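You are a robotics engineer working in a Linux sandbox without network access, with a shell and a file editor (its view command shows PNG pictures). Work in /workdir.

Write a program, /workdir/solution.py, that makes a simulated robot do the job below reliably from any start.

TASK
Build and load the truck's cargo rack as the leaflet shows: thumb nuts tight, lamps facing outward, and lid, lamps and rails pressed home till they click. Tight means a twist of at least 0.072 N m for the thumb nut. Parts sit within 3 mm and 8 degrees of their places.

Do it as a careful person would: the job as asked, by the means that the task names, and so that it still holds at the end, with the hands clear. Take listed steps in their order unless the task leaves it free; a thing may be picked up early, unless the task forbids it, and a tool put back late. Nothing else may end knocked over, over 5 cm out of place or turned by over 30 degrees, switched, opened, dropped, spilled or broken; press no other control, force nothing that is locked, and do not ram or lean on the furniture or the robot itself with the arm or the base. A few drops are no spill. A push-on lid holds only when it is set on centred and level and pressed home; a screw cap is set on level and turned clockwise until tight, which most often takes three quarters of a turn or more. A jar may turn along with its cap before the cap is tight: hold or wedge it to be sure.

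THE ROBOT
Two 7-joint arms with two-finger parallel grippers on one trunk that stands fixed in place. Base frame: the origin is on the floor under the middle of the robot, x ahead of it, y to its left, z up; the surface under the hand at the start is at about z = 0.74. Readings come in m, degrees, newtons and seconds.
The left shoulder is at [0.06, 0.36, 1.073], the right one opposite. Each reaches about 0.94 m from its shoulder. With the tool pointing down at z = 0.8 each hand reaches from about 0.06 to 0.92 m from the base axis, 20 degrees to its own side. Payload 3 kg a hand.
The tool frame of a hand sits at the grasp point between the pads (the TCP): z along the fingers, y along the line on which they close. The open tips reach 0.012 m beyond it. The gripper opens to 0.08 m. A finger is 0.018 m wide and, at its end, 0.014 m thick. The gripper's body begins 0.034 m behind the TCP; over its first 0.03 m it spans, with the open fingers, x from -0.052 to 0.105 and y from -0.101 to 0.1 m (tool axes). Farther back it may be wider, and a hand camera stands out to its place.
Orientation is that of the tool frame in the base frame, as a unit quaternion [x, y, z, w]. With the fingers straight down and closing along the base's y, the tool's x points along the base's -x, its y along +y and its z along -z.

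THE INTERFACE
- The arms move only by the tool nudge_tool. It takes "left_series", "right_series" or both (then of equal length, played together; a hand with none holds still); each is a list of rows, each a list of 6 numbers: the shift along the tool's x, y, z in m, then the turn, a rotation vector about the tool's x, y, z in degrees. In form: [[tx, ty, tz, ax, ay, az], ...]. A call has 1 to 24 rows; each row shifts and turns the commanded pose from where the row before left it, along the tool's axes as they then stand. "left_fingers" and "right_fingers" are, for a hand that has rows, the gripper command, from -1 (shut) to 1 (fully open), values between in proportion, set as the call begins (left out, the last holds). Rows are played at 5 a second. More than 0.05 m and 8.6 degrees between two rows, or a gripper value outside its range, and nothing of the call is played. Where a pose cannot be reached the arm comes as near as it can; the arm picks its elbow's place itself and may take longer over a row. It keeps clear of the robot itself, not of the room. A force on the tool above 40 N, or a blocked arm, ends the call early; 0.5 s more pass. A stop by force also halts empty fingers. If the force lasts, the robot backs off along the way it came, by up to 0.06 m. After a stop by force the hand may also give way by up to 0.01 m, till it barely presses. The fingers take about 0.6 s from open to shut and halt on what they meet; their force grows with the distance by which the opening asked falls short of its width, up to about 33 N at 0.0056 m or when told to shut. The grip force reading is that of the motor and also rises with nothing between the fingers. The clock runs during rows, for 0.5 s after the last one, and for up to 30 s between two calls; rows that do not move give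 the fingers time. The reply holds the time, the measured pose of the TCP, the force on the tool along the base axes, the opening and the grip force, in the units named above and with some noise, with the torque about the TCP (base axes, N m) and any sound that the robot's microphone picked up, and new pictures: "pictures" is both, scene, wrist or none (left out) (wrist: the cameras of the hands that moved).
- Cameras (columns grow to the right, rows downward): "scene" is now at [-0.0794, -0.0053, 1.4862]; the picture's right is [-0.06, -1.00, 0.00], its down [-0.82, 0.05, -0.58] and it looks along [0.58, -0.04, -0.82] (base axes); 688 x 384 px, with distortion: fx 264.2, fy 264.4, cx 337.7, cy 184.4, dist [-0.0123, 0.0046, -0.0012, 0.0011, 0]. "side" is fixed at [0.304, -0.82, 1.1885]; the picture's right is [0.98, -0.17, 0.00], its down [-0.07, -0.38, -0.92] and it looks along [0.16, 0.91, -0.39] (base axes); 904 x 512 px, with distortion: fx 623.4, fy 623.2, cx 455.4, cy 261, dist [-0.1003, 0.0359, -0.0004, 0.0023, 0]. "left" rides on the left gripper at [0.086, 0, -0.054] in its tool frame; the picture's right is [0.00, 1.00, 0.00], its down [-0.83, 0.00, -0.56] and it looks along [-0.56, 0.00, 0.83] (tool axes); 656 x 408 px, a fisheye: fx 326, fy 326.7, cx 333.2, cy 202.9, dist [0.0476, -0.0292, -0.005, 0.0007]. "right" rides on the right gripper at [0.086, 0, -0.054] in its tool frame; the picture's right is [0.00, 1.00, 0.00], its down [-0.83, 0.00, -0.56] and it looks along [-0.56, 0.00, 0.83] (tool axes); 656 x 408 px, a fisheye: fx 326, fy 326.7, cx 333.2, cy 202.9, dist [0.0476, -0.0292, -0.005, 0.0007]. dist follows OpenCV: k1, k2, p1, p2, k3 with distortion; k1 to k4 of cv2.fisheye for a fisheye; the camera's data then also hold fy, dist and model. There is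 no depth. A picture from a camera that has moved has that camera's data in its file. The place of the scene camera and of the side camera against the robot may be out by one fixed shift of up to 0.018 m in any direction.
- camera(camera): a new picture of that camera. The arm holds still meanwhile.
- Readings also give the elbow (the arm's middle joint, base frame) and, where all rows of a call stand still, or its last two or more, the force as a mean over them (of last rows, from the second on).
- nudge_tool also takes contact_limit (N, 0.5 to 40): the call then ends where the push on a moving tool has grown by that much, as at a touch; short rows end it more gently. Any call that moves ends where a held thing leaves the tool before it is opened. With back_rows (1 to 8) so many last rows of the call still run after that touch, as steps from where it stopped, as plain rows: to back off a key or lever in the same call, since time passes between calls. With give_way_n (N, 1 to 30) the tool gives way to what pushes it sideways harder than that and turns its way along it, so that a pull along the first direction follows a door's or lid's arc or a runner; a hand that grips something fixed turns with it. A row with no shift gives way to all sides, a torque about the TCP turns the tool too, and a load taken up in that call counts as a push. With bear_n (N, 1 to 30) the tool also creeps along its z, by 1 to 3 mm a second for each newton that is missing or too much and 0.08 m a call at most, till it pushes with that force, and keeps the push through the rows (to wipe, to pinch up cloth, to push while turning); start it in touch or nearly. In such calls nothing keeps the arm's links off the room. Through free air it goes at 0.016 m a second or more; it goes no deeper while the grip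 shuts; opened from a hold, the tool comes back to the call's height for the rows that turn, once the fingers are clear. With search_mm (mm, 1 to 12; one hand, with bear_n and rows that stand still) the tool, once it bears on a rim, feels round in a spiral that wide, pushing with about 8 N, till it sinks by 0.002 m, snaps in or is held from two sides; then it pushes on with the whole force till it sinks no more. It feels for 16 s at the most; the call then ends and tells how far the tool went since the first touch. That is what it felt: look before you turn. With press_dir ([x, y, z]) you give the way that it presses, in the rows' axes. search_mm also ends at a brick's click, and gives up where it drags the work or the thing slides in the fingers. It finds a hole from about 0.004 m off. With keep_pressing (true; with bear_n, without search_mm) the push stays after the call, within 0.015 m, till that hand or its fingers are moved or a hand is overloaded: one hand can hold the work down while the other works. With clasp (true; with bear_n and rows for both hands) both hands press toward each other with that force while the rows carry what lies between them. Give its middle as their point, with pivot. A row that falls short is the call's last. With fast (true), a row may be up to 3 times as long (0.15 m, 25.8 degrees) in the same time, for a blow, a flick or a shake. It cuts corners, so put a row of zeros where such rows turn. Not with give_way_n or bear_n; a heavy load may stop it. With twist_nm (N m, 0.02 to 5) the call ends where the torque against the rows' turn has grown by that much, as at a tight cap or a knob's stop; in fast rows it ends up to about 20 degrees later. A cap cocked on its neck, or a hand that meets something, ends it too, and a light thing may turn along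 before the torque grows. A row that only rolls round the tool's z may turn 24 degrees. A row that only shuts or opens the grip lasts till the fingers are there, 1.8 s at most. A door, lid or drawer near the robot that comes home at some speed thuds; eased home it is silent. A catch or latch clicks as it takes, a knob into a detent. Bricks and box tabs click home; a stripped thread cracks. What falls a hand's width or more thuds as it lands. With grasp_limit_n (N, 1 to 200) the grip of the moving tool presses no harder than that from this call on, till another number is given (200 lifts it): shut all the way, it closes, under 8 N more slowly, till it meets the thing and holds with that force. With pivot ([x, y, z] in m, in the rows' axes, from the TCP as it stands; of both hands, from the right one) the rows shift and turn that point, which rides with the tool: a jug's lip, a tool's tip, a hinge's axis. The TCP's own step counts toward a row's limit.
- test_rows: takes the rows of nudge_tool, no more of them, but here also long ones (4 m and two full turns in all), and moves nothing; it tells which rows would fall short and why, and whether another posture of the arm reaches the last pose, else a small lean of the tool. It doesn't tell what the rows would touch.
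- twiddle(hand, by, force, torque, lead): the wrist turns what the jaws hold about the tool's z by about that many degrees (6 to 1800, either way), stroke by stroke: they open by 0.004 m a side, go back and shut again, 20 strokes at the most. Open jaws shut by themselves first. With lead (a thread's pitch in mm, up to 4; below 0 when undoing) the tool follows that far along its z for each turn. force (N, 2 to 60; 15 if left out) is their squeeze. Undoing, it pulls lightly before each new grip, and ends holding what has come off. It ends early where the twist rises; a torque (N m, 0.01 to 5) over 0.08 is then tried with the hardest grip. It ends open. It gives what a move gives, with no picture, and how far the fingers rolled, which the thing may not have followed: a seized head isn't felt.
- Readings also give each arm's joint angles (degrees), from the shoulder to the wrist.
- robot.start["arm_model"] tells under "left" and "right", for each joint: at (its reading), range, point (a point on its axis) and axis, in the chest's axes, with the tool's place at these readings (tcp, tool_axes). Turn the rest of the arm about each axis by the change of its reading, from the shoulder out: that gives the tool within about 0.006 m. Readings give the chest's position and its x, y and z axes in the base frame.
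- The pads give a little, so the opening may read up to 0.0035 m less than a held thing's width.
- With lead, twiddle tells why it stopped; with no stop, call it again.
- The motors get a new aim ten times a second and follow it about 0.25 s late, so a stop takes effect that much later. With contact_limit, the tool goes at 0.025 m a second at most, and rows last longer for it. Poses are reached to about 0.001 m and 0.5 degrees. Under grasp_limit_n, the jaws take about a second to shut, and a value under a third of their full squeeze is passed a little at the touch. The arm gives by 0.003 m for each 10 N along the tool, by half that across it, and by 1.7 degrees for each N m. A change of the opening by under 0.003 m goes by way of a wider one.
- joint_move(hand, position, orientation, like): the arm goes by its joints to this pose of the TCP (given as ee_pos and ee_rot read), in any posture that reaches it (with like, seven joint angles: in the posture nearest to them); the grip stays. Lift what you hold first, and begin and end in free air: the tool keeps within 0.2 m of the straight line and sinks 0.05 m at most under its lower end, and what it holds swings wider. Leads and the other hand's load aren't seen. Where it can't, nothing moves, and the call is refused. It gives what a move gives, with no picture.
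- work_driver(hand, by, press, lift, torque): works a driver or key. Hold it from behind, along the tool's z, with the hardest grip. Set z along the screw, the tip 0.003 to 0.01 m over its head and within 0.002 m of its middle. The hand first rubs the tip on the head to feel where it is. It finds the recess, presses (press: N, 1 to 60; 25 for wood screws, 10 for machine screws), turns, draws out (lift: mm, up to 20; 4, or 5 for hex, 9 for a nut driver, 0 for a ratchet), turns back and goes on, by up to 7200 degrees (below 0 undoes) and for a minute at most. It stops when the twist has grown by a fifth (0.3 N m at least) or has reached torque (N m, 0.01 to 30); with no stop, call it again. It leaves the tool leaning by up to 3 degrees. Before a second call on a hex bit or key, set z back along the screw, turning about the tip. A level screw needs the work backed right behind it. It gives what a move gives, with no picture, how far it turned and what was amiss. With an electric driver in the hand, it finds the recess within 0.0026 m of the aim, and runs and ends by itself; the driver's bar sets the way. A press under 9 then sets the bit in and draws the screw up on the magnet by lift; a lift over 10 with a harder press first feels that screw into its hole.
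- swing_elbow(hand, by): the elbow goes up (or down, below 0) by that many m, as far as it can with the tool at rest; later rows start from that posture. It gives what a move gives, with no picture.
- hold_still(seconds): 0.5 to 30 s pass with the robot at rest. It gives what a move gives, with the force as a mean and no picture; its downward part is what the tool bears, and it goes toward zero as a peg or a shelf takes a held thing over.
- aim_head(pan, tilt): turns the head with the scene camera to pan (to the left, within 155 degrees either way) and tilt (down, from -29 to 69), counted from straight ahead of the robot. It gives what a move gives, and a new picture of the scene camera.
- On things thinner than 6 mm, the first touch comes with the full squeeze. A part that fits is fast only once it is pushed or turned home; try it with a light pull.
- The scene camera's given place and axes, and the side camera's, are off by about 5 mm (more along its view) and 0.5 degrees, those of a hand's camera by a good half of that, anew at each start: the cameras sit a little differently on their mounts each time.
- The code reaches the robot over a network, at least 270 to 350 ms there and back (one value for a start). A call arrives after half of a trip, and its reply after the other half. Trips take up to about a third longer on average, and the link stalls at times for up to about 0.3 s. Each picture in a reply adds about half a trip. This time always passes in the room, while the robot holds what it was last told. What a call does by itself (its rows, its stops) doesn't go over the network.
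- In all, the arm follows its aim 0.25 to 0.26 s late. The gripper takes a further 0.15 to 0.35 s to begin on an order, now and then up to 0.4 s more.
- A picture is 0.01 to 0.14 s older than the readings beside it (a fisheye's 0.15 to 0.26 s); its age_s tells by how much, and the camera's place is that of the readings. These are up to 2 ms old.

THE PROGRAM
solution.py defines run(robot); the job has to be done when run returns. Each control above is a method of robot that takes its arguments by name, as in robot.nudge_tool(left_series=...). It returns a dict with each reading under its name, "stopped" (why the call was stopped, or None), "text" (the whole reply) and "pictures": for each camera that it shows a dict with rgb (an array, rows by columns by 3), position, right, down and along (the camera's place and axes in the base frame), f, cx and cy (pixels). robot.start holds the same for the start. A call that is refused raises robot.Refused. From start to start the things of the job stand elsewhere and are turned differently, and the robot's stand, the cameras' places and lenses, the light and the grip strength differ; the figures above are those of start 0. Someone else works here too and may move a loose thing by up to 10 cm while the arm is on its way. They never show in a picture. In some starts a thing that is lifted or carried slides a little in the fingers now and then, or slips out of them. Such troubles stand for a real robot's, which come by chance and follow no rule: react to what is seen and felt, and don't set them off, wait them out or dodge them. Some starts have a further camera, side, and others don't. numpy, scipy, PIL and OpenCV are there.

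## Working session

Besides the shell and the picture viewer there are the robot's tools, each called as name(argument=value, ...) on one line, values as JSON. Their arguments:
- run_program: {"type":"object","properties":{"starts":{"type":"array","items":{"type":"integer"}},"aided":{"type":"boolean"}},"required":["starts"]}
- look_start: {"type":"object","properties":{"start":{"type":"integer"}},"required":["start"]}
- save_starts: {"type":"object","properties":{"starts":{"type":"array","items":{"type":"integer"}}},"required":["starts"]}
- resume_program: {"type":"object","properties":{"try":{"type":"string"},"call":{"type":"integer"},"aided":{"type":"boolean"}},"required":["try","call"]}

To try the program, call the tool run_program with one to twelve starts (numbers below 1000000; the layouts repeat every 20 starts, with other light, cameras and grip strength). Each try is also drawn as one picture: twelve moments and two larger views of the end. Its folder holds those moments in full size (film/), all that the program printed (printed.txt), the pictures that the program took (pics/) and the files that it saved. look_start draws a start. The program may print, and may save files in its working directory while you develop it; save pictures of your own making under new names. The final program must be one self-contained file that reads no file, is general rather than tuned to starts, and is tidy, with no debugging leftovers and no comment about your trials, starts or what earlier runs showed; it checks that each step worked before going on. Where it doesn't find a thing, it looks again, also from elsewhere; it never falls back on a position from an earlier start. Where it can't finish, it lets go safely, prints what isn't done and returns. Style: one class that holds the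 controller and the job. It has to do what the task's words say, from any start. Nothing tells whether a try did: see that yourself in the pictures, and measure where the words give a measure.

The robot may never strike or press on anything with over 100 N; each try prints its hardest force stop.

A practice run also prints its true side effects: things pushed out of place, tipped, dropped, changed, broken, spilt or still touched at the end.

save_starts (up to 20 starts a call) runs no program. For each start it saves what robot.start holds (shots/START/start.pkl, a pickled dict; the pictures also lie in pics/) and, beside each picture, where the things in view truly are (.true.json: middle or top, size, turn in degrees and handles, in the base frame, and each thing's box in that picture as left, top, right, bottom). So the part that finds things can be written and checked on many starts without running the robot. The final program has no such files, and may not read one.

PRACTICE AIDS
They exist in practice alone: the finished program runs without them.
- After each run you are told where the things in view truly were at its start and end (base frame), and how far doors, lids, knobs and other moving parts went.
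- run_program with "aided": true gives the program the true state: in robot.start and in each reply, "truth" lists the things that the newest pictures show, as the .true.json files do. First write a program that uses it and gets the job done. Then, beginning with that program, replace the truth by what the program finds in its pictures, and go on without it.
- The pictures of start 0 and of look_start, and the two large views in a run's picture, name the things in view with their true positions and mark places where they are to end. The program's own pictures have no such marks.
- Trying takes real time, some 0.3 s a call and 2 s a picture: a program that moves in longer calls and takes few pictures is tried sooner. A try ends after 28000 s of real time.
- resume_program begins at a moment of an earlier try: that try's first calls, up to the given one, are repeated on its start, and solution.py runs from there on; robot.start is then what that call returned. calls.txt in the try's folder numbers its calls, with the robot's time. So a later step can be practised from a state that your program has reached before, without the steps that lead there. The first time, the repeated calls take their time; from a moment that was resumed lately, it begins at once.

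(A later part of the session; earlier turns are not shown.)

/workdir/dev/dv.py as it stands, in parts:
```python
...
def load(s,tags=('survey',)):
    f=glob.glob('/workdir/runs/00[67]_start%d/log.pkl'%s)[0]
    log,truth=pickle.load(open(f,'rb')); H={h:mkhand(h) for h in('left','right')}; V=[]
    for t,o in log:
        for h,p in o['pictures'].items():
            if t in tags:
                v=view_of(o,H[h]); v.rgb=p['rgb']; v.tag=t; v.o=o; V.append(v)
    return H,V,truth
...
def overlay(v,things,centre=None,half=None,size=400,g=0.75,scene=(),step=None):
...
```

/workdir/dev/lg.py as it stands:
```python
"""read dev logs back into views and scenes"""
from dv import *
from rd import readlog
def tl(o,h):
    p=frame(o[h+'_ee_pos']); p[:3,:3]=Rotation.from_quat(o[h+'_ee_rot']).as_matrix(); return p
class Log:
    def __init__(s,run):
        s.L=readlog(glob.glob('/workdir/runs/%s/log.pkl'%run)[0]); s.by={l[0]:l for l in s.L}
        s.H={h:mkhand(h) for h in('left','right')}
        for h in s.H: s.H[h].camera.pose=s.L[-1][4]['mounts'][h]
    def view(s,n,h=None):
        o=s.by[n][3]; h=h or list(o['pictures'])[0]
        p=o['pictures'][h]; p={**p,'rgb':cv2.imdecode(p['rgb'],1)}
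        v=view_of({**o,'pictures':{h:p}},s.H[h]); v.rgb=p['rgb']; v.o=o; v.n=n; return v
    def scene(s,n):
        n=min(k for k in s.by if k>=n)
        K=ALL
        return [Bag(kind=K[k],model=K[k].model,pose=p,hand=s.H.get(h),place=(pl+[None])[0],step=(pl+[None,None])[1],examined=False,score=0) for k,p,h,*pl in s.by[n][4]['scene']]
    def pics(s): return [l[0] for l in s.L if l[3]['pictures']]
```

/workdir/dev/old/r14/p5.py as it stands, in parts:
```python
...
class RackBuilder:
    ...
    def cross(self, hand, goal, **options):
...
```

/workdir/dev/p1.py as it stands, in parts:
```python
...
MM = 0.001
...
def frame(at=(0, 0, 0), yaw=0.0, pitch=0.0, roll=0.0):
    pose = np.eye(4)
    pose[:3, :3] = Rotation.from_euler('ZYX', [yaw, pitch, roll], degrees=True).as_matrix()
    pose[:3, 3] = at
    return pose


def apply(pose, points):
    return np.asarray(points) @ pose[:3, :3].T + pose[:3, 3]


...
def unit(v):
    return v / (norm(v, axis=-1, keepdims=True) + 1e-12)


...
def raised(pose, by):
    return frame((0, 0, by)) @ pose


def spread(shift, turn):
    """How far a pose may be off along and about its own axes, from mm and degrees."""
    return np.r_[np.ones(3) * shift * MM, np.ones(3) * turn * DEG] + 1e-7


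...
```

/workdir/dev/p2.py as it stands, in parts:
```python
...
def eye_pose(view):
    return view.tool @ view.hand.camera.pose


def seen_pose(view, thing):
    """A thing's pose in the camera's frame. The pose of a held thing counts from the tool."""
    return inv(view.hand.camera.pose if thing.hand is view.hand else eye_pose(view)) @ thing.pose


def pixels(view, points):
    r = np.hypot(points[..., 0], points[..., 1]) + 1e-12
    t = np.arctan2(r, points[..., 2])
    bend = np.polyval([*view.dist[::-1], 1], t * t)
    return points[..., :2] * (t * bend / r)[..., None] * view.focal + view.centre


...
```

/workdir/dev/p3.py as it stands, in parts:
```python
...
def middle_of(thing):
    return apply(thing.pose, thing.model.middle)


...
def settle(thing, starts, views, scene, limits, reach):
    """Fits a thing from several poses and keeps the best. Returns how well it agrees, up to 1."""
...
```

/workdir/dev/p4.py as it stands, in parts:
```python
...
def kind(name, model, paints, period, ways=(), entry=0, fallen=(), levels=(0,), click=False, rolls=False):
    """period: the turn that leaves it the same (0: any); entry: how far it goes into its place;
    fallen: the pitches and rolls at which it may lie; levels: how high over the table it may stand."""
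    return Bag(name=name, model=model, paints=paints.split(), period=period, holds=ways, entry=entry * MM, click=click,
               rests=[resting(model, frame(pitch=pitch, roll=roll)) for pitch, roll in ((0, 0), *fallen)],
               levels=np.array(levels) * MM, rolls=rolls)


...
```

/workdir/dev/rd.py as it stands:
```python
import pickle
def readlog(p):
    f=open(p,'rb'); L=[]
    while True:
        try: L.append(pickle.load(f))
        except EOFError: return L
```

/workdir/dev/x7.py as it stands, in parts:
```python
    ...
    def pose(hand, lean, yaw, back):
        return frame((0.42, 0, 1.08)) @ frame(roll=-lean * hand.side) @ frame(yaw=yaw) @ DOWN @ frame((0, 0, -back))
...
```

```bash
cd /workdir; cd dev; python3 sm.py -q '021_*' | cut -c1-260
```

```text
== 021_start81
 34 nut    r c4 L0.69 C0.64 G-1.1 D0.59 H0.52 @0.7,0.0,-12.4 @1.3,0.8,-12.5 D0.59 H0.53 @0.0,-0.2,-4.3 @0.0,0.3,-4.3 D0.63 C0.60(-0.7,0.3,3.7,0.5) S2214 D0.64
159 blue   l c1 L0.62 C0.53 G-0.4 D0.54 H0.22 @0.2,0.4,-0.4 @0.0,-0.2,-0.4 D0.55 C0.35
196 box    l c3 L0.46 C0.48(-2.0,0.4,-2.3,-0.0) G-0.1 D0.49 H0.28 @-0.3,0.1,0.8 @0.1,-0.4,0.7 D0.55 C0.30(-1.0,0.7,-3.3,-0.5) ELBOW:0.1208
225 chest  l c9 L0.48 C-0.27 !!226 the tool chest has moved D0.58 ELBOW:0.1224
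      240 EXAMINE tool chest [0.279 -0.194 0.749] [0.479 280 -193 754 -0.01 -0.00 1] [0.475 280 -193 754 -0.01 -0.00 1] [0.467 280 -193 749 0.00 -0.00 -1]
329 rail   r c0 L0.42 C0.56(-0.1,0.6,8.5,-0.1) G0.0 D0.47 H0.46 SLID0.58(1.0,-0.2,-5.5) @-1.4,-0.1,-0.8* D0.53 C0.46
342 rail   r c4 L0.43 C0.47(-2.1,-0.0,6.0,0.0) G-0.3 D0.52 H0.44 SLID0.54(1.7,-0.1,-6.3) @1.0,0.2,-1.1* D0.55 C0.48 D0.52
   final: nut 0.51, nut 0.47, can 0.54, can 0.48, can 0.49, lid 0.61, bott 0.33, exti 0.40, rail 0.45, rail 0.38, lamp 0.52, lamp 0.57, lamp 0.51, lamp 0.46, ches 0.54
== 021_start82
 34 nut    l c4 L0.70 C-0.38 !!35 the thumb nut has moved D0.66
      47 EXAMINE thumb nut [0.476 0.278 0.748] [0.641 477 279 748 -0.01 0.01 1] [0.623 477 279 753 0.01 0.02 -1] [0.526 476 279 748 -0.433 -0.02 0.901]
166 blue   l c1 L0.71 C0.68 G0.1 D0.61 H0.24 @0.1,0.4,0.1 @0.1,-0.3,-0.1 D0.61 C0.29
228 chest  r c7 L0.58 C0.41 G-0.5(-0.7,0.3,2.1) !!232 stopped in row 19 (right hand): the held thing left the tool D0.59
      244 EXAMINE tool chest [0.6 -0.02 0.769] [0.535 600 -15 768 -0.32 0.09 -0.943] [0.442 601 -11.7 769 -0.964 -0.07 -0.256] [0.397 600 -13.3 772 -0.273 -0.09 0.958]
248 chest  l c69 TILT161 lean45>26 WAY:alone unsteady to [0.479 -0.152 0.751] 90 w 43.6 [-7.28 1.55 -1.82] L0.64 C0.62 G0.8
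      260 EXAMINE tool chest [0.479 -0.165 0.751] [0.468 480 -164 751 -1 -0.01 -0.03] [0.394 480 -163 753 0.00 0.00 1] ELBOW:0.2033
267 chest  r c12 TILT90 lean15>0 WAY:relay steady to [0.479 -0.165 0.74] 0 w 43.6 [-10 -0.00 5.33] L0.53 C0.45 G-0.3 H0.07 ELBOW:0.1305 G0.0 ELBOW:0.1271
      287 EXAMINE tool chest [0.479 -0.165 0.753] [0.476 478 -165 749 -0.00 0.00 -1] [0.47 478 -165 753 -0.01 -0.00 1] [0.469 478 -165 753 0.01 -0.00 1]
290 chest  r c73 TILT180 lean15>75 WAY:alone unsteady to [0.47 -0.156 0.762] 90 w 21.8 [-0.06 16.9 1.03] L0.49 C0.34 G-0.6
      300 EXAMINE tool chest [0.479 -0.165 0.762] [0.281 474 -161 762 0.00 1 -0.00] [0.279 474 -161 762 0.00 1 -0.00] ELBOW:0.109 ELBOW:0.1477
328 chest  r c19 TILT90 lean15>0 WAY:relay steady to [0.479 -0.165 0.74] 0 w 21.8 [0.00 11.8 -5.66] L0.29 C0.20(-0.6,-0.5,3.1,0.4) !!329 the tool chest has moved D0.60 ELBOW:0.1389
      343 EXAMINE tool chest [0.474 -0.162 0.762] [0.176 471 -160 767 -0.07 0.888 -0.454] ELBOW:0.1181
      347 EXAMINE tool chest [0.598 0.03 0.741] [0 565 66.4 770 -0.227 -0.01 -0.974] !!347 no tool chest is in sight D0.60 ELBOW:0.1191
      360 EXAMINE tool chest [0.476 -0.162 0.762] [0.268 474 -161 762 -0.00 1 -0.02] [0.181 470 -159 768 -0.03 0.879 -0.475] ELBOW:0.1385
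      364 EXAMINE tool chest [0.598 0.03 0.741] [0.28 562 71.7 771 -0.239 0.229 -0.944] ELBOW:0.1591
369 chest  l c141 TILT161 lean15>62 WAY:alone unsteady to [0.466 -0.165 0.762] 90 w 21.8 [-2.78 4.6 2.59] ELBOW:0.1007 L-0.06 !!370 the tool chest is not where it was D0.60 ELBOW:0.107
      383 EXAMINE tool chest [0.477 -0.162 0.763] [0.333 474 -161 762 0.00 1 -0.01] [0.329 474 -161 762 -0.00 -1 -0.01]
      386 EXAMINE tool chest [0.598 0.03 0.741] [0.00 564 65.7 779 -0.139 -0.02 0.99] ELBOW:0.1421
393 chest  r c19 TILT90 lean15>0 WAY:relay steady to [0.479 -0.165 0.74] 0 w 21.8 [0.00 11.8 -5.66] L0.22 !!393 the tool chest is not where it was D0.60 ELBOW:0.1164
      406 EXAMINE tool chest [0.477 -0.162 0.763] [0.339 474 -161 762 0.00 1 -0.01] [0.238 470 -159 768 -0.01 -0.874 -0.485]
      409 EXAMINE tool chest [0.598 0.03 0.741] [0.49 564 65.5 771 0.383 -0.23 -0.895] ELBOW:0.137
413 chest  r c158 TILT153 WAY:alone unsteady to [0.482 -0.172 0.768] 153.5 w 43.6 [2.27 -1.84 5.58] L0.00 !!413 the tool chest is not where it was
== 021_start83
152 blue   l c0 L0.57 C0.52 G-0.4 D0.57 H0.23 @-0.4,0.0,0.1 @-0.1,-0.4,-0.0 D0.60 C0.32
188 box    l c12 lean15>15 L0.43 C0.48 G0.0 D0.50 H0.28 @-0.9,-0.2,1.4 @-0.8,-0.3,1.3 D0.60 C0.26(-0.7,0.4,-4.5,0.0)
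200 lid    l c6 L0.72 C0.71 G-1.3 D0.52 H0.48 SLID0.61(-0.8,-0.1,3.9) @0.6,-0.4,0.7* D0.61 C0.64
   final: nut 0.52, nut 0.43, can 0.50, can 0.46, can 0.46, lid 0.63, bott 0.37, exti 0.47, rail 0.41, rail 0.46, lamp 0.51, lamp 0.56, lamp 0.49, lamp 0.53, ches 0.54
== 021_start84
189 box    l c2 L0.45 C0.44 G0.4 D0.47 H0.28 @0.1,-0.5,1.3 @0.0,-0.4,1.1 D0.54 C0.27(-0.9,0.3,-2.9,-0.1)
278 lamp   r c3 L0.59 C0.56 G-1.5 D0.50 H0.49 @-1.1,-0.0,0.2* POP D0.62 C0.48 PRESS:lamp D0.57
307 rail   r c0 L0.41 C0.56(0.1,-0.1,9.3,-0.0) G0.1 D0.50 H0.45 SLID0.55(1.5,-0.3,-5.8) @-1.2,0.1,-1.7* D0.56 C0.46
319 rail   r c6 L0.47 C0.51(2.1,-0.0,5.8,-0.0) G0.1 D0.54 H0.45 SLID0.52(1.5,-0.1,-4.8) @1.1,0.5,-1.0* D0.57 C0.45 D0.51
   final: nut 0.48, nut 0.48, can 0.52, can 0.46, can 0.47, lid 0.62, bott 0.33, exti 0.40, rail 0.46, rail 0.43, lamp 0.59, lamp 0.55, lamp 0.54, lamp 0.48, ches 0.53
== 021_start85
 23 ladder r c20 L0.61 C0.64 G-0.8 D0.58 H0.45 @-0.4,-0.4,0.1 @0.1,-0.2,-0.1 D0.66 C0.40
152 blue   l c1 L0.55 C0.53 G-0.2 D0.56 H0.22 @0.5,0.0,-0.3 @0.4,-0.5,-0.3 D0.58 C0.30(-0.9,0.5,0.9,-4.7)
164 green  l c2 L0.64 C0.62 G0.3 !!168 stopped in row 16 (left hand): the held thing left the tool; D0.62 ELBOW:0.1114
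      181 EXAMINE green can [0.488 0.269 0.749] [0.572 488 270 748 0.01 -1 -0.00] [0.508 488 270 748 -0.01 1 0.00] [0.246 484 273 758 0.99 -0.144 0.01]
186 green  r c12 TILT90 WAY:relay steady to [0.305 0.07 0.74] 0 w 34.2 [0.00 -6.3 9.67] L0.59 C0.55 G-0.2 H0.57 G-0.5
      205 EXAMINE green can [0.305 0.07 0.763] [0.554 304 66.4 764 0.01 0.01 1] [0.328 304 60.7 759 -1 0.02 0.00] [0.322 304 60.7 757 0.999 -0.05 0.02]
232 box    l c2 L0.44 C0.45(-1.9,-0.5,-2.1,-0.2) G-0.1 D0.52 H0.15 SLID0.25(-1.9,-0.0,4.5) @-1.1,-0.4,1.3 @-1.3,-1.0,1.2 D0.57 C0.27(-1.2,0.6,-2.5,-0.6)
258 chest  r c7 L0.55 C0.44 G-0.6(-0.7,-0.8,2.2) D0.47 H0.27 @-0.4,-0.2,-0.5 @0.0,-0.2,-0.6 D0.59 C0.59
   final: nut 0.49, nut 0.40, can 0.46, can 0.41, lid 0.61, bott 0.35, exti 0.40, rail 0.39, rail 0.43, lamp 0.52, lamp 0.48, lamp 0.46, lamp 0.48, ches 0.49, can 0.42
== 021_start86
      10 EXAMINE lamp [0.68 -0.2 0.754] [0.51 680 -199 753 1 -0.01 0.02] [0.207 680 -200 754 -0.998 -0.02 0.07]
160 blue   l c2 L0.67 C0.60 G-0.8(0.6,2.1,-0.3) D0.56 H0.23 @0.4,0.5,-0.1 @0.4,0.1,-0.2 D0.58 C0.31
197 box    l c1 L0.45 C0.49(-1.7,0.2,-2.0,-0.1) G0.1 D0.44 H0.26 @-1.0,0.8,1.1 @-0.7,-0.3,0.7 D0.53 C0.29(-1.1,0.2,-3.3,-0.6) ELBOW:0.1121
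211 lid    r c20 lean15>15 L0.68 C0.69 G-1.2 D0.54 H0.65 @0.6,-0.9,0.4* D0.52 C0.66
260 lamp   r c55 TILT90 lean15>75 WAY:alone steady to [0.395 -0.111 0.744] 0 w 20.63 [9.57 0.02 34.4] L0.50 C0.40 G-1.4
      270 EXAMINE lamp [0.395 -0.111 0.761] [0.565 395 -111 758 0.01 -0.01 1]
323 rail   r c0 L0.44 C0.55(-0.4,0.2,8.0,0.1) G-0.1 D0.52 H0.45 SLID0.56(-0.1,-0.2,-6.3) @-0.9,-0.3,-1.7* D0.59 C0.46
335 rail   r c4 L0.45 C0.52(-1.3,-0.2,8.4,0.1) G0.0 D0.51 H0.44 SLID0.55(1.9,-0.1,-5.9) @1.1,-0.3,-2.1* D0.59 C0.45(-1.4,-0.3,2.8,-0.0) D0.55
   final: nut 0.51, nut 0.49, can 0.56, can 0.48, can 0.50, lid 0.61, bott 0.33, exti 0.43, rail 0.49, rail 0.46, lamp 0.52, lamp 0.56, lamp 0.56, ches 0.56, lamp 0.61
== 021_start87
 34 nut    l c4 L0.66 C-0.41 !!35 the thumb nut has moved D0.67 ELBOW:0.1029
      48 EXAMINE thumb nut [0.593 0.227 0.749] [0.64 593 227 748 -0.00 -0.01 1] [0.611 593 228 754 0.01 0.00 -1] [0.501 592 229 752 -0.951 0.01 -0.31]
167 blue   l c0 L0.56 C0.52 G-0.4 D0.60 H0.23 @0.4,1.0,-0.3 @0.3,-0.2,-0.3 D0.59 C0.32
203 box    l c1 L0.45 C0.50 G-0.2 D0.53 H0.26 @-0.5,-0.4,0.6 @-0.2,-0.8,0.1 D0.62 C0.29(-1.1,0.0,-2.6,0.1)
314 rail   l c1 L0.48 C0.49(0.9,-0.5,5.9,-0.0) G0.2 D0.51 H0.41 SLID0.48(2.0,0.0,-5.1) @1.0,-0.3,-0.6* D0.58 C0.48
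   final: nut 0.47, can 0.51, can 0.48, can 0.45, lid 0.64, bott 0.38, exti 0.47, rail 0.45, rail 0.48, lamp 0.54, lamp 0.57, lamp 0.52, lamp 0.59, ches 0.54, nut 0.51
== 021_start88
 22 ladder l c24 lean30>30 L0.80 C0.72 G-1.1 D0.57 H0.41 @-0.1,-0.5,0.3 @-0.0,-0.5,0.1 D0.69 C0.50
150 blue   l c10 L0.70 C0.72 G0.3 D0.59 H0.38 @-1.0,0.1,-10.8 @-0.5,0.4,-11.0 D0.57 H0.37 @1.0,-0.0,-1.2 @1.7,-0.5,-1.5 D0.62(2.7,-0.2,-0.2) C0.45(-0.7,-1.7,2.5,0.9)
166 green  l c3 L0.64 C0.62 G0.2 D0.57 H0.16 SLID0.28(1.8,0.1,9.0) @0.3,-0.9,-11.7 @0.7,-0.3,-11.8 D0.63 H0.13 SLID0.27(2.7,0.1,7.8) @0.8,-0.3,-12.6 @1.3,-0.1,-12.7 D0.61 H0.11 SLID0.30(0.2,-0.2,9.0) @0.1,-0.1,-10.7 @0.9,0.5,-10.9 D0.60 H0.13 SLID0.36(-1.0,-0.
206 box    l c1 L0.47 C0.52(-1.1,-0.6,-2.1,-0.4) G0.3 D0.53 H0.27 @0.3,-1.4,-5.0 @0.4,-1.5,-5.0 D0.50 H0.26 @-1.2,-0.5,0.8 @-1.3,-0.5,0.5 D0.63 C0.28(-1.3,-0.1,-2.7,-0.1)
236 chest  r c8 L0.43 C0.27 G-0.7 D0.51 H0.36 @-0.2,-0.0,-0.7 @0.8,-0.1,-0.6 D0.59 C0.63
272 lamp   r c7 L0.52 C0.47 G-0.9 D0.63 H0.27 @-0.6,-0.1,0.4* D0.63 C0.47
308 lamp   r c2 L0.60 C0.61 G-1.4 D0.47 H0.47 SLID0.53(-0.5,0.5,-0.2) @-0.3,0.1,-0.3* D0.60 C0.57
   final: nut 0.50, nut 0.43, can 0.50, can 0.47, can 0.47, lid 0.63, bott 0.38, exti 0.46, rail 0.42, rail 0.41, lamp 0.56, lamp 0.51, lamp 0.55, lamp 0.54, ches 0.51
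== 021_start89
152 blue   l c1 L0.59 C0.56 G0.0 D0.58 H0.23 @-1.4,0.2,0.2 @-1.0,-0.2,0.2 D0.60 C0.27
190 box    r c0 L0.48 C0.50 G0.0 D0.44 H0.33 @-0.2,-0.3,0.6 @0.1,-0.3,0.5 D0.52 C0.28(-0.7,0.2,-2.3,-0.2) ELBOW:0.1197
307 rail   r c1 ELBOW:0.1027 L0.44 C0.57(-0.6,0.1,8.5,0.1) G-0.2 D0.46 H0.44 SLID0.52(1.8,0.1,-5.7) @0.5,-0.2,-1.3* D0.52 C0.41 ELBOW:0.1106
321 rail   r c16 L0.45 C0.48 G0.0 D0.51 H0.38 SLID0.49(2.1,-0.3,-6.2) @0.7,0.3,-1.2* D0.58 C0.48 ELBOW:0.1647 D0.54
   final: nut 0.48, nut 0.47, can 0.53, can 0.45, can 0.46, lid 0.60, bott 0.32, exti 0.40, rail 0.46, rail 0.48, lamp 0.52, lamp 0.58, lamp 0.54, lamp 0.50, ches 0.52
== 021_start90
 22 ladder r c29 lean15>15 L0.57 C0.62 G-0.8 D0.61 H0.49 @-1.0,0.5,-1.1 @-0.2,0.0,-1.3 D0.64 C0.40(-1.2,0.5,2.1,0.3)
 35 nut    l c4 L0.66 C0.66 G-0.6(-1.5,-0.3,-2.3) D0.50 H0.58 @0.4,1.7,-12.3 @1.0,1.0,-12.4 D0.51 H0.59 @-1.2,0.1,-4.4 D0.56 C0.51(0.3,-0.5,4.3,-0.2) S2195 D0.58
157 blue   l c11 L0.62 C0.58 G0.4 D0.55 H0.25 SLID0.36(0.3,0.1,3.2) @0.8,0.4,-0.8 @0.1,0.4,-0.8 D0.56(2.5,-0.6,-0.2) C0.40
195 box    l c1 L0.44 C0.46 G0.0 D0.47 H0.27 @-0.5,-0.2,0.9 @-0.5,-0.1,0.9 D0.55 C0.27(-1.0,-0.1,-3.0,0.1)
307 rail   l c1 L0.52 C0.54(1.6,0.5,6.3,-0.0) G0.1 D0.46 H0.36 SLID0.42(1.5,-0.1,-4.2) @0.5,-0.2,-0.1* D0.50 C0.50
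   final: nut 0.51, nut 0.41, can 0.48, can 0.45, can 0.44, lid 0.64, bott 0.34, exti 0.44, rail 0.47, rail 0.47, lamp 0.50, lamp 0.54, lamp 0.53, lamp 0.51, ches 0.55
```

View /workdir/runs/021_start82/film.png

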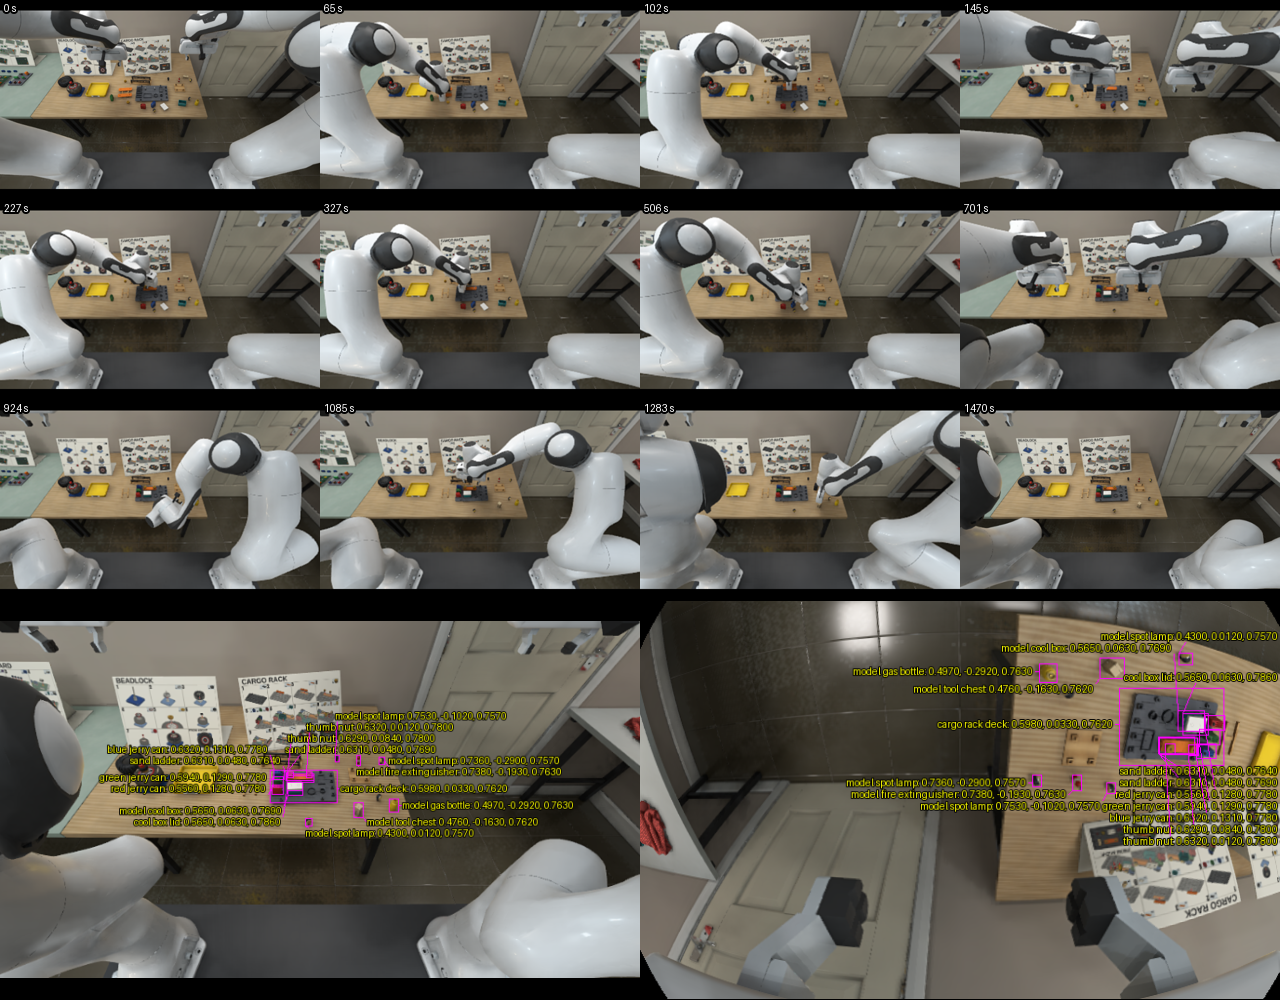

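```bash
cd /workdir/dev; cat exl.py ex1.py tset.py; ls /tmp/ex_*.pkl | wc -l; sed -n 1,60p geo.py | grep -n "def " 
```

```text
from fk import *
def case(name):
    c=pickle.load(open(name if name[0]=='/' else '/tmp/ex_%s.pkl'%name,'rb'))
    job=RackBuilder.__new__(RackBuilder); job.scene=[]; job.done=set()
    for k,p,pl,st in c['scene']:
        t=new_thing(ALL[k],p); t.place=pl; t.step=st; job.scene.append(t)
    job.scene+=[new_thing(HOLDERS[k],p) for k,p in c['holders']]
    job.deck=job.scene[0]; job.table=job.deck.pose[2,3]; job.cells=c['cells']; job.look_round=lambda p:c['views']
    return job,KINDS[c['kind']],c
from exl import *
ims=[]
for n in sys.argv[1:]:
    job,sort,c=case(n); t=time.time(); p=(job.examine(sort,c['point'])+[None])[0]; p and job.enter(p)
    print(n,sort.name,c['truth'] and (c['truth']['centre'],c['truth']['foot_top_z']),p and '%.2f %s %s %s'%(p.score,middle_of(p)*1000,p.pose[2,:3],p.steady),'%.0fs'%(time.time()-t))
    ims+=[overlay(v,[p] if p else [],centre=middle_of(p) if p else c['point'],half=max(0.035,sort.model.radius*1.3),size=270,scene=job.scene) for v in c['views']]
save(os.environ.get('OUT','../v/x.png'),sheet(ims,6))
"""collect examine events into /tmp/ex_*.pkl"""
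from lg import *
import re
def holders(L):
    V=[L.view(n,h) for n in range(1,7) for h in('left','right')]; sc=L.scene(8); table=sc[0].pose[2,3]; cells,_=table_top(V,table); out=[]
    for nm in('sand ladder','rail'):
        a,b=[t.pose for t in sc if t.kind.name==nm]; out.append((nm,frame(np.r_[(a+b)[:2,3]/2,table],heading(a))))
    K=HOLDERS['lamp']; p=discover(K,3,V,sc,cells,K.rests[0],spread((5,5,0),(0,0,15)))[0].pose
    return out+[('lamp',p)],cells
for run in [r for a in sys.argv[1:] for r in sorted(glob.glob('/workdir/runs/'+a))]:
    name=run.split('/')[-1]; L=Log(name); lines=open(run+'/trace.txt').read().split('\n'); seen=[]; H,cells=holders(L); n=0
    for l in lines:
        if l[:1].isdigit(): n=int(l.split()[0])
        if '## examine' in l:
            kind_=l.split('examine ')[1].split(' [')[0]; pt=np.array([float(x) for x in l.split('[')[1].split(']')[0].split()])
            if any(k==kind_ and norm(p[:2]-pt[:2])<0.02 for k,p in seen): continue
            seen.append((kind_,pt)); ns=[m for m in L.pics() if m<=n][-3:]
            if n-ns[0]>6: continue
            V=[L.view(m) for m in ns]; tr=[t for m in ns for t in L.by[m][3].get('truth',[])]
            tr=[t for t in tr if MODELS.get(t['name']) is KINDS[kind_].model and norm(np.array(t['centre'][:2])-pt[:2])<0.08]
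            tr=min(tr,key=lambda t:norm(np.array(t['centre'][:2])-pt[:2])) if tr else None
            for v in V: del v.o
            sc=[(k,p,pl,st) for k,p,h,pl,st in L.by[n][4]['scene']]
            pickle.dump(dict(kind=kind_,point=pt,views=V,scene=sc,holders=H,cells=cells,truth=tr,line=l),open('/tmp/ex_%s_%03d.pkl'%(name,n),'wb'))
            print(name,n,kind_,tr and (tr['centre'],tr['foot_top_z']),l.split(']',1)[1][:45])
82
2:def ray(p,uv):
10:def hit(p,uv,z):
13:def tri(ps,uvs):
18:def proj(p,X):
32:def plane(p,o,ex,ey,w,h,res):
37:def save(n,im): cv2.imwrite(n,im[...,::-1])
38:def gam(i,g=0.7,k=1.1): return np.clip(255*(i/255.)**g*k,0,255).astype(np.uint8)
39:def crop(p,X,half=0.03,size=300):
45:def sheet(ims,n):
48:def label(im,t):
50:def grid(im,res,step=0.01):
```

```bash
cd /workdir/dev; export OMP_NUM_THREADS=1 OPENBLAS_NUM_THREADS=1; cat > c3.py <<'E'
from lg import *
L=Log('021_start82'); ims=[]
P=L.pics()
for n in (244,260,287,300):
    ns=[k for k in P if k<=n][-3:]
    sc=L.scene(n+1); t=[x for x in sc if x.kind.name=='tool chest'][0]
    for k in ns:
        v=L.view(k); ims.append(overlay(v,[t],half=0.036,size=300,step=0.5,g=0.9) if 0 else None)
        C=eye_pose(v); o=apply(seen_pose(v,t),t.model.middle); a=unit(o); r=unit(np.cross(a,C[2,:3])); d=np.cross(a,r)
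        s=(np.arange(300)-149.5)*0.072/300; rays=o+s[None,:,None]*r+s[:,None,None]*d
        m=pixels(v,rays).astype(np.float32)
        ims[-1]=cv2.remap(v.rgb,m[...,0],m[...,1],cv2.INTER_CUBIC)
rows=[np.hstack(ims[i:i+3]) for i in range(0,12,3)]
im=np.vstack([np.hstack(rows[:2]),np.hstack(rows[2:])])
cv2.imwrite('/tmp/a.png',im[...,::-1])
E
python3 c3.py
```

```text
(no output)
```

View /tmp/a.png

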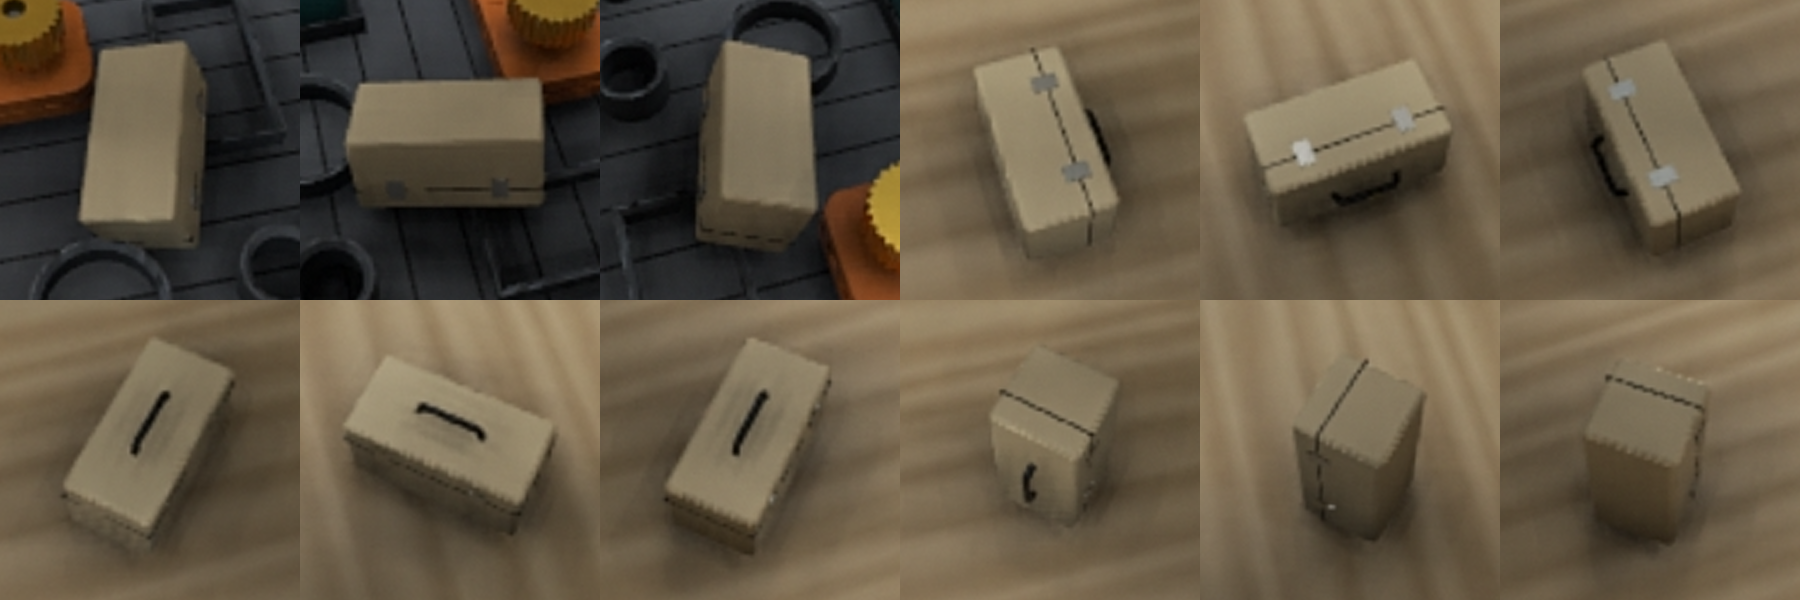

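```bash
cd /workdir; ls v | head -80; ls runs/00[1-5]_start0/ ; ls runs/00[1-5]_start0/pics | head -60; cat shots/0/pics/*scene.true.json | head -c 1500
```

```text
a.png
all0.png
all1.png
b.png
leaf.png
q1.png
q10.png
q11.png
q12.png
q3.png
q5.png
q9.png
x.png
y.png
z.png
runs/003_start0/:
calls.txt
film.png
printed.txt
snap000.pkl
snap001.pkl
snap002.pkl
snap003.pkl
snap004.pkl
snap005.pkl
snap006.pkl
snap007.pkl
snap008.pkl
snap009.pkl
snap010.pkl
snap011.pkl
snap012.pkl
snap013.pkl
snap014.pkl
snap015.pkl
snap016.pkl
snap017.pkl
snap018.pkl
snap019.pkl
solution.py

runs/004_start0/:
calls.txt
film.png
printed.txt
solution.py

runs/005_start0/:
calls.txt
film.png
log.pkl
printed.txt
solution.py
{"time_s": 0.0, "things": [{"name": "cargo rack deck", "centre": [0.434, 0.036, 0.762], "size": [0.244, 0.156, 0.045], "yaw": -91.0, "tilt": 0, "foot_top_z": [0.74, 0.785], "box": [278, 162, 354, 204]}, {"name": "sand ladder", "centre": [0.343, 0.259, 0.752], "size": [0.104, 0.03, 0.005], "yaw": -105.0, "tilt": 0, "foot_top_z": [0.75, 0.755], "box": [229, 203, 263, 216]}, {"name": "sand ladder", "centre": [0.403, 0.243, 0.752], "size": [0.104, 0.03, 0.005], "yaw": -105.0, "tilt": 0, "foot_top_z": [0.75, 0.755], "box": [236, 187, 269, 200]}, {"name": "red jerry can", "centre": [0.497, 0.267, 0.764], "size": [0.035, 0.017, 0.048], "yaw": 2.0, "tilt": 0, "foot_top_z": [0.74, 0.788], "box": [244, 162, 252, 177]}, {"name": "green jerry can", "centre": [0.475, 0.199, 0.764], "size": [0.035, 0.017, 0.048], "yaw": -18.0, "tilt": 0, "foot_top_z": [0.74, 0.788], "box": [262, 166, 273, 181]}, {"name": "blue jerry can", "centre": [0.281, 0.058, 0.764], "size": [0.035, 0.017, 0.048], "yaw": 45.0, "tilt": 0, "foot_top_z": [0.74, 0.788], "box": [303, 215, 316, 230]}, {"name": "model cool box",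 "centre": [0.356, -0.293, 0.755], "size": [0.054, 0.034, 0.03], "yaw": -180.0, "tilt": 0, "foot_top_z": [0.74, 0.77], "box": [410, 186, 426, 206]}, {"name": "model gas bottle", "centre": [0.375, -0.207, 0.763], "size": [0.026, 0.026, 0.047], "yaw": -154.0, "tilt": 0, "foot_top_z": [0.74, 0.787], "box": [386, 185, 395, 198]}, {"name": "model fire extinguisher", "centre": [0.426, -0.194, 0.763], "size":ls: cannot access 'runs/00[1-5]_start0/pics': No such file or directory
```

View /workdir/v/leaf.png

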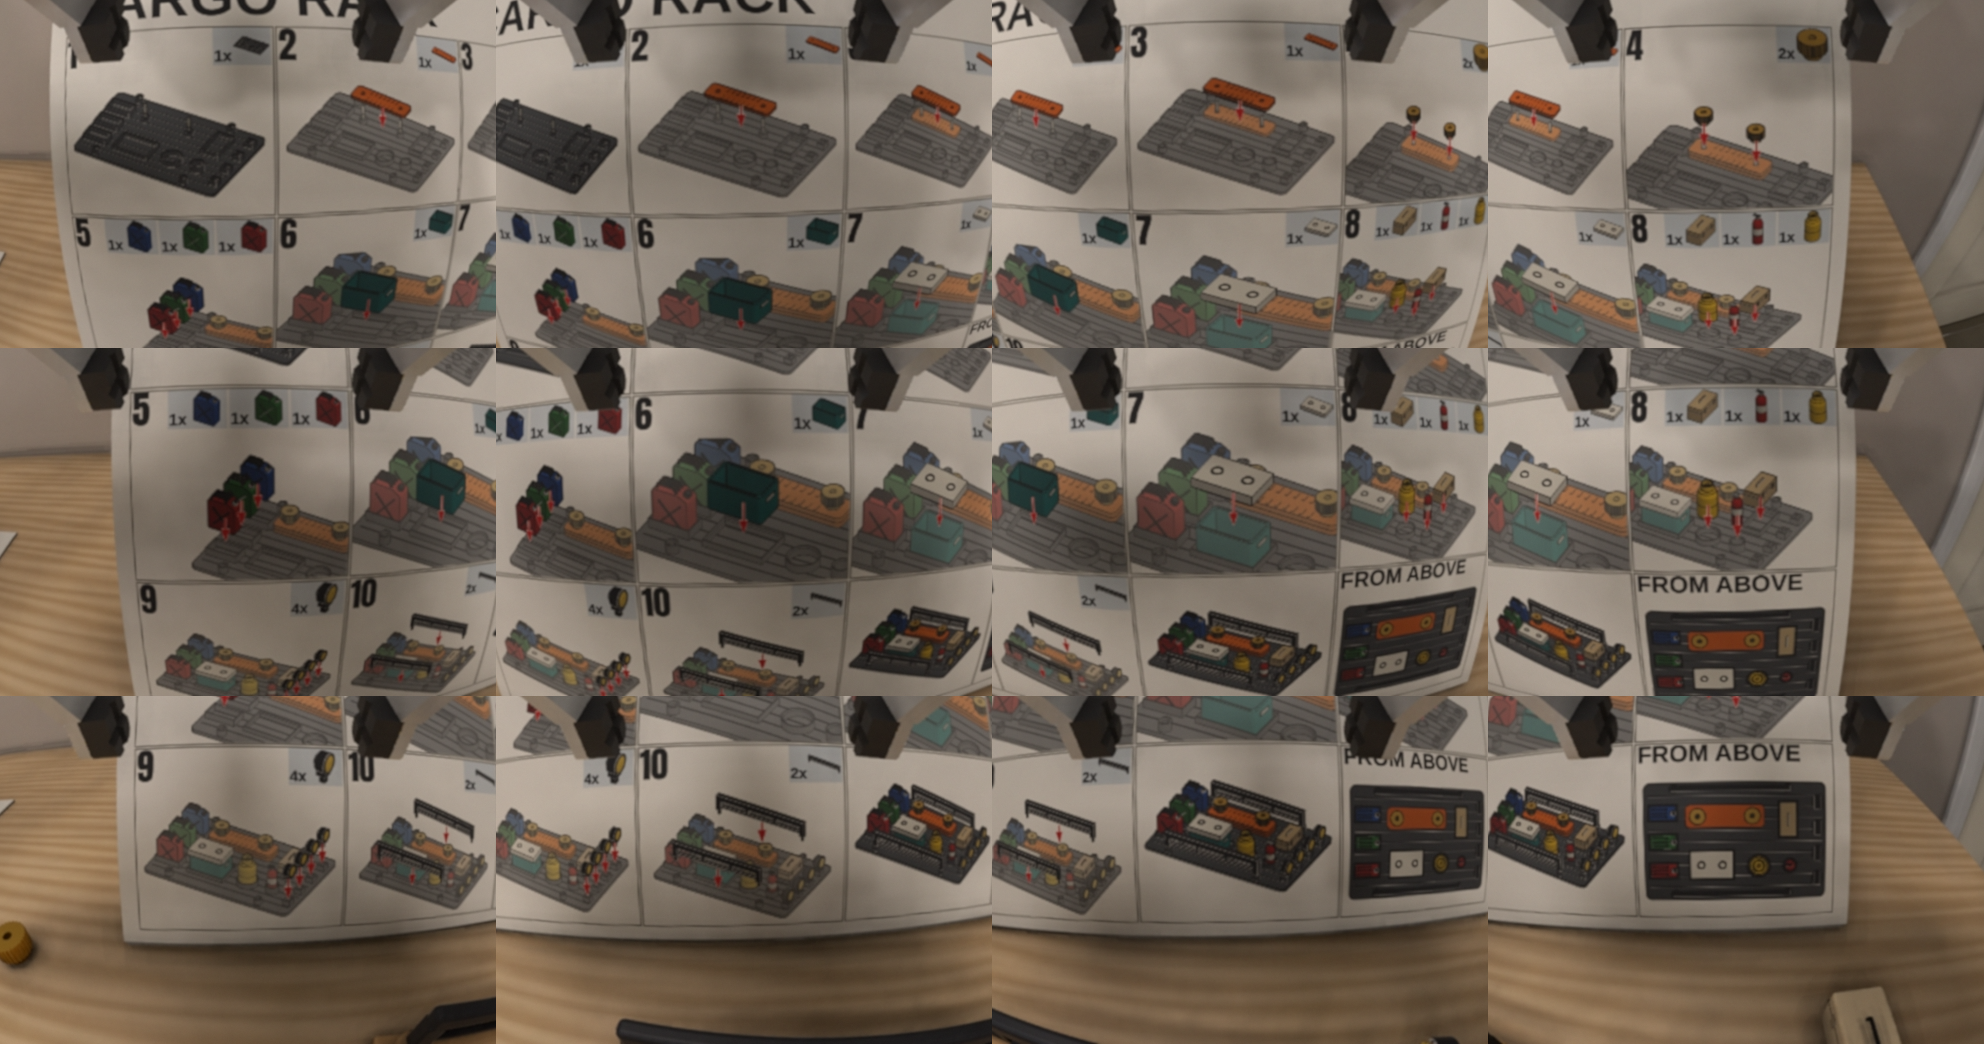

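```bash
cd /workdir/dev; python3 - <<'E'
import cv2,numpy as np
im=cv2.imread('../v/leaf.png'); print(im.shape)
k=im.shape[1]/1984
def c(x,y,h): 
    a=im[int((y-h)*k):int((y+h)*k),int((x-h)*k):int((x+h)*k)]
    return np.clip(255*(cv2.resize(a,(480,480),interpolation=cv2.INTER_CUBIC)/255.)**0.8*1.35,0,255).astype(np.uint8)
cv2.imwrite('/tmp/a.png',np.vstack([np.hstack([c(1760,487,30),c(1703,405,26),c(1789,822,32)]),np.hstack([c(1700,230,26),c(1290,838,32),c(790,858,32)])]))
E
python3 - <<'E'
import pickle,json,glob
import numpy as np
for s in (0,1,2):
    st=pickle.load(open('/workdir/shots/%d/start.pkl'%s,'rb'))
    for f in glob.glob('/workdir/shots/%d/pics/*scene.true.json'%s):
        d=json.load(open(f)); print(d.keys()); print([t for t in d['things'] if 'chest' in t['name']])
E
```

```text
(1044, 1984, 3)
dict_keys(['time_s', 'things'])
[{'name': 'model tool chest', 'centre': [0.627, -0.202, 0.751], 'size': [0.022, 0.044, 0.022], 'yaw': -88.0, 'tilt': 0, 'foot_top_z': [0.74, 0.762], 'box': [373, 132, 382, 144]}]
dict_keys(['time_s', 'things'])
[{'name': 'model tool chest', 'centre': [0.315, -0.117, 0.751], 'size': [0.022, 0.044, 0.022], 'yaw': -133.0, 'tilt': 0, 'foot_top_z': [0.74, 0.762], 'box': [367, 213, 381, 228]}]
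dict_keys(['time_s', 'things'])
[{'name': 'model tool chest', 'centre': [0.787, -0.256, 0.751], 'size': [0.022, 0.044, 0.022], 'yaw': -11.0, 'tilt': 0, 'foot_top_z': [0.74, 0.762]}]
```

View /tmp/a.png

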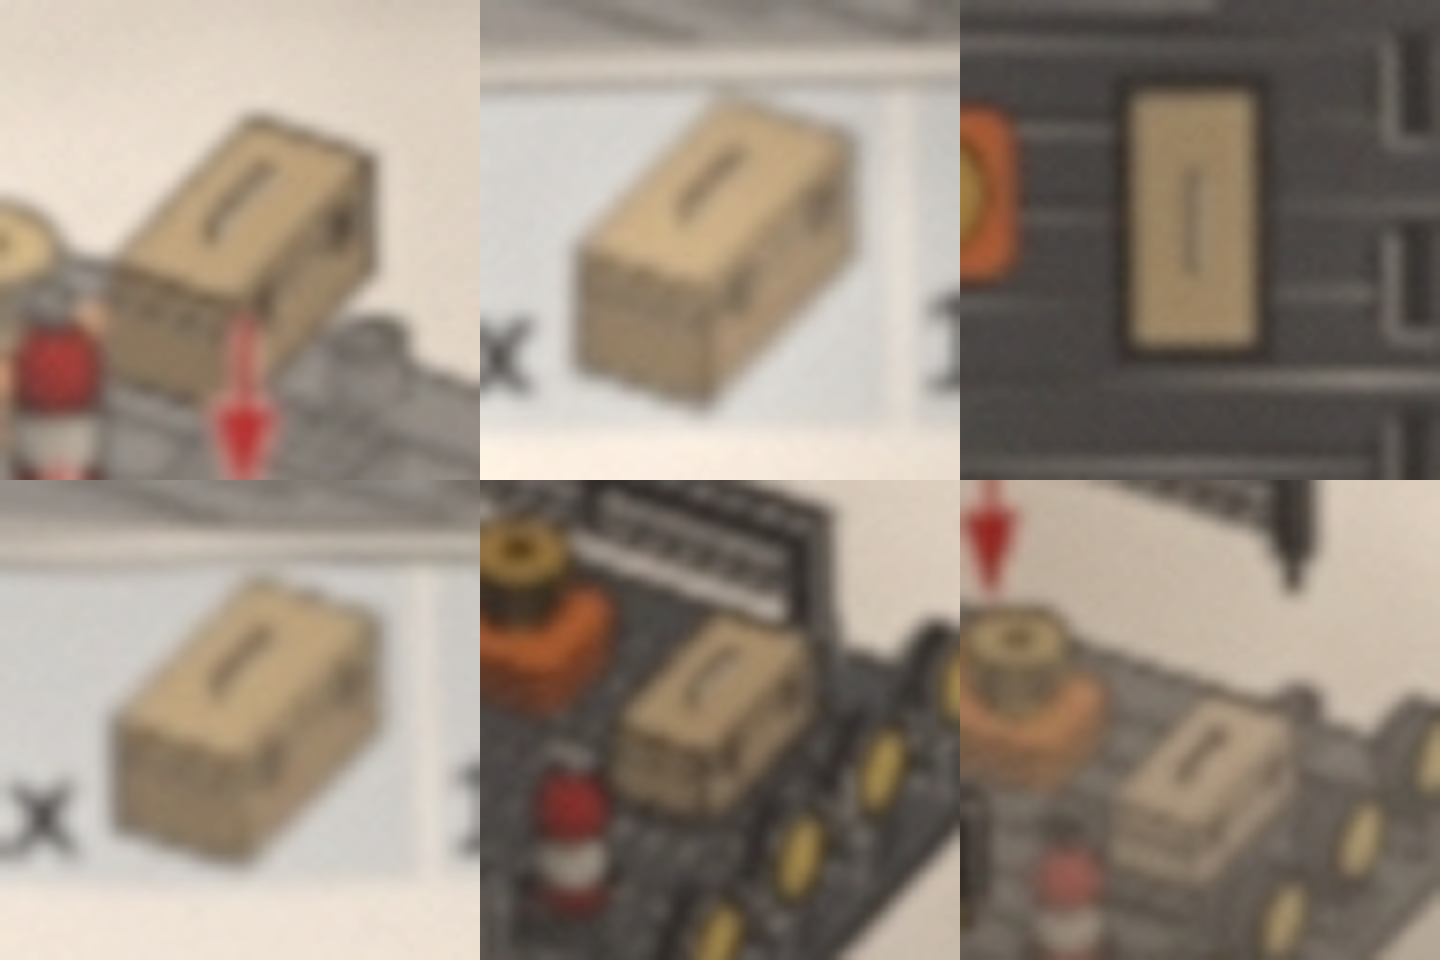

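```bash
cd /workdir/dev; export OMP_NUM_THREADS=1 OPENBLAS_NUM_THREADS=1; cat > c3.py <<'E'
from lg import *
rows=[]
for run,ns in (('021_start82',(244,260,287,300)),('021_start81',(240,))):
  L=Log(run); P=L.pics()
  for n in ns:
    sc=L.scene(n+1); t=[x for x in sc if x.kind.name=='tool chest'][0]
    V=[L.view(k) for k in [k for k in P if k<=n][-3:]]
    if n==287:
        t.pose=t.pose@frame((0,0,0.0217),roll=180); t.pose=raised(t.pose,0.7405-t.pose[2,3])
    print(n,settle(t,[t.pose],V,sc,spread(1,2),4),t.pose[2])
    row=[]
    for s in (1,-1):
        y,z=np.meshgrid(np.arange(-26,26,0.16),np.arange(28,-4,-0.16))
        X=apply(t.pose,np.stack([np.full_like(y,11*s),y*s,z],-1)*MM); nrm=t.pose[:3,0]*s
        c=[(unit(eye_pose(v)[:3,3]-middle_of(t))@nrm,v) for v in V]; c.sort(key=lambda x:-x[0])
        for cs,v in c[:2]:
            m=pixels(v,apply(inv(eye_pose(v)),X)).astype(np.float32)
            im=gam(cv2.remap(v.rgb,m[...,0],m[...,1],cv2.INTER_CUBIC)); 
            if cs<0.12: im[:]=0
            cv2.putText(im,'%d %+d %.2f'%(n,s,cs),(3,14),0,0.5,(0,255,0),1); row.append(im)
    rows.append(np.hstack(row))
cv2.imwrite('/tmp/a.png',np.vstack(rows)[...,::-1])
E
python3 c3.py
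```

```text
244 0.533744147560834 [-0.32  0.09 -0.94  0.78]
260 0.4689268066221692 [-1.   -0.01 -0.03  0.75]
287 0.47063454796687126 [ 0.01 -0.    1.    0.74]
300 0.2832165815962935 [ 0.    1.   -0.    0.76]
240 0.47626038649033064 [-0.01 -0.    1.    0.74]
```

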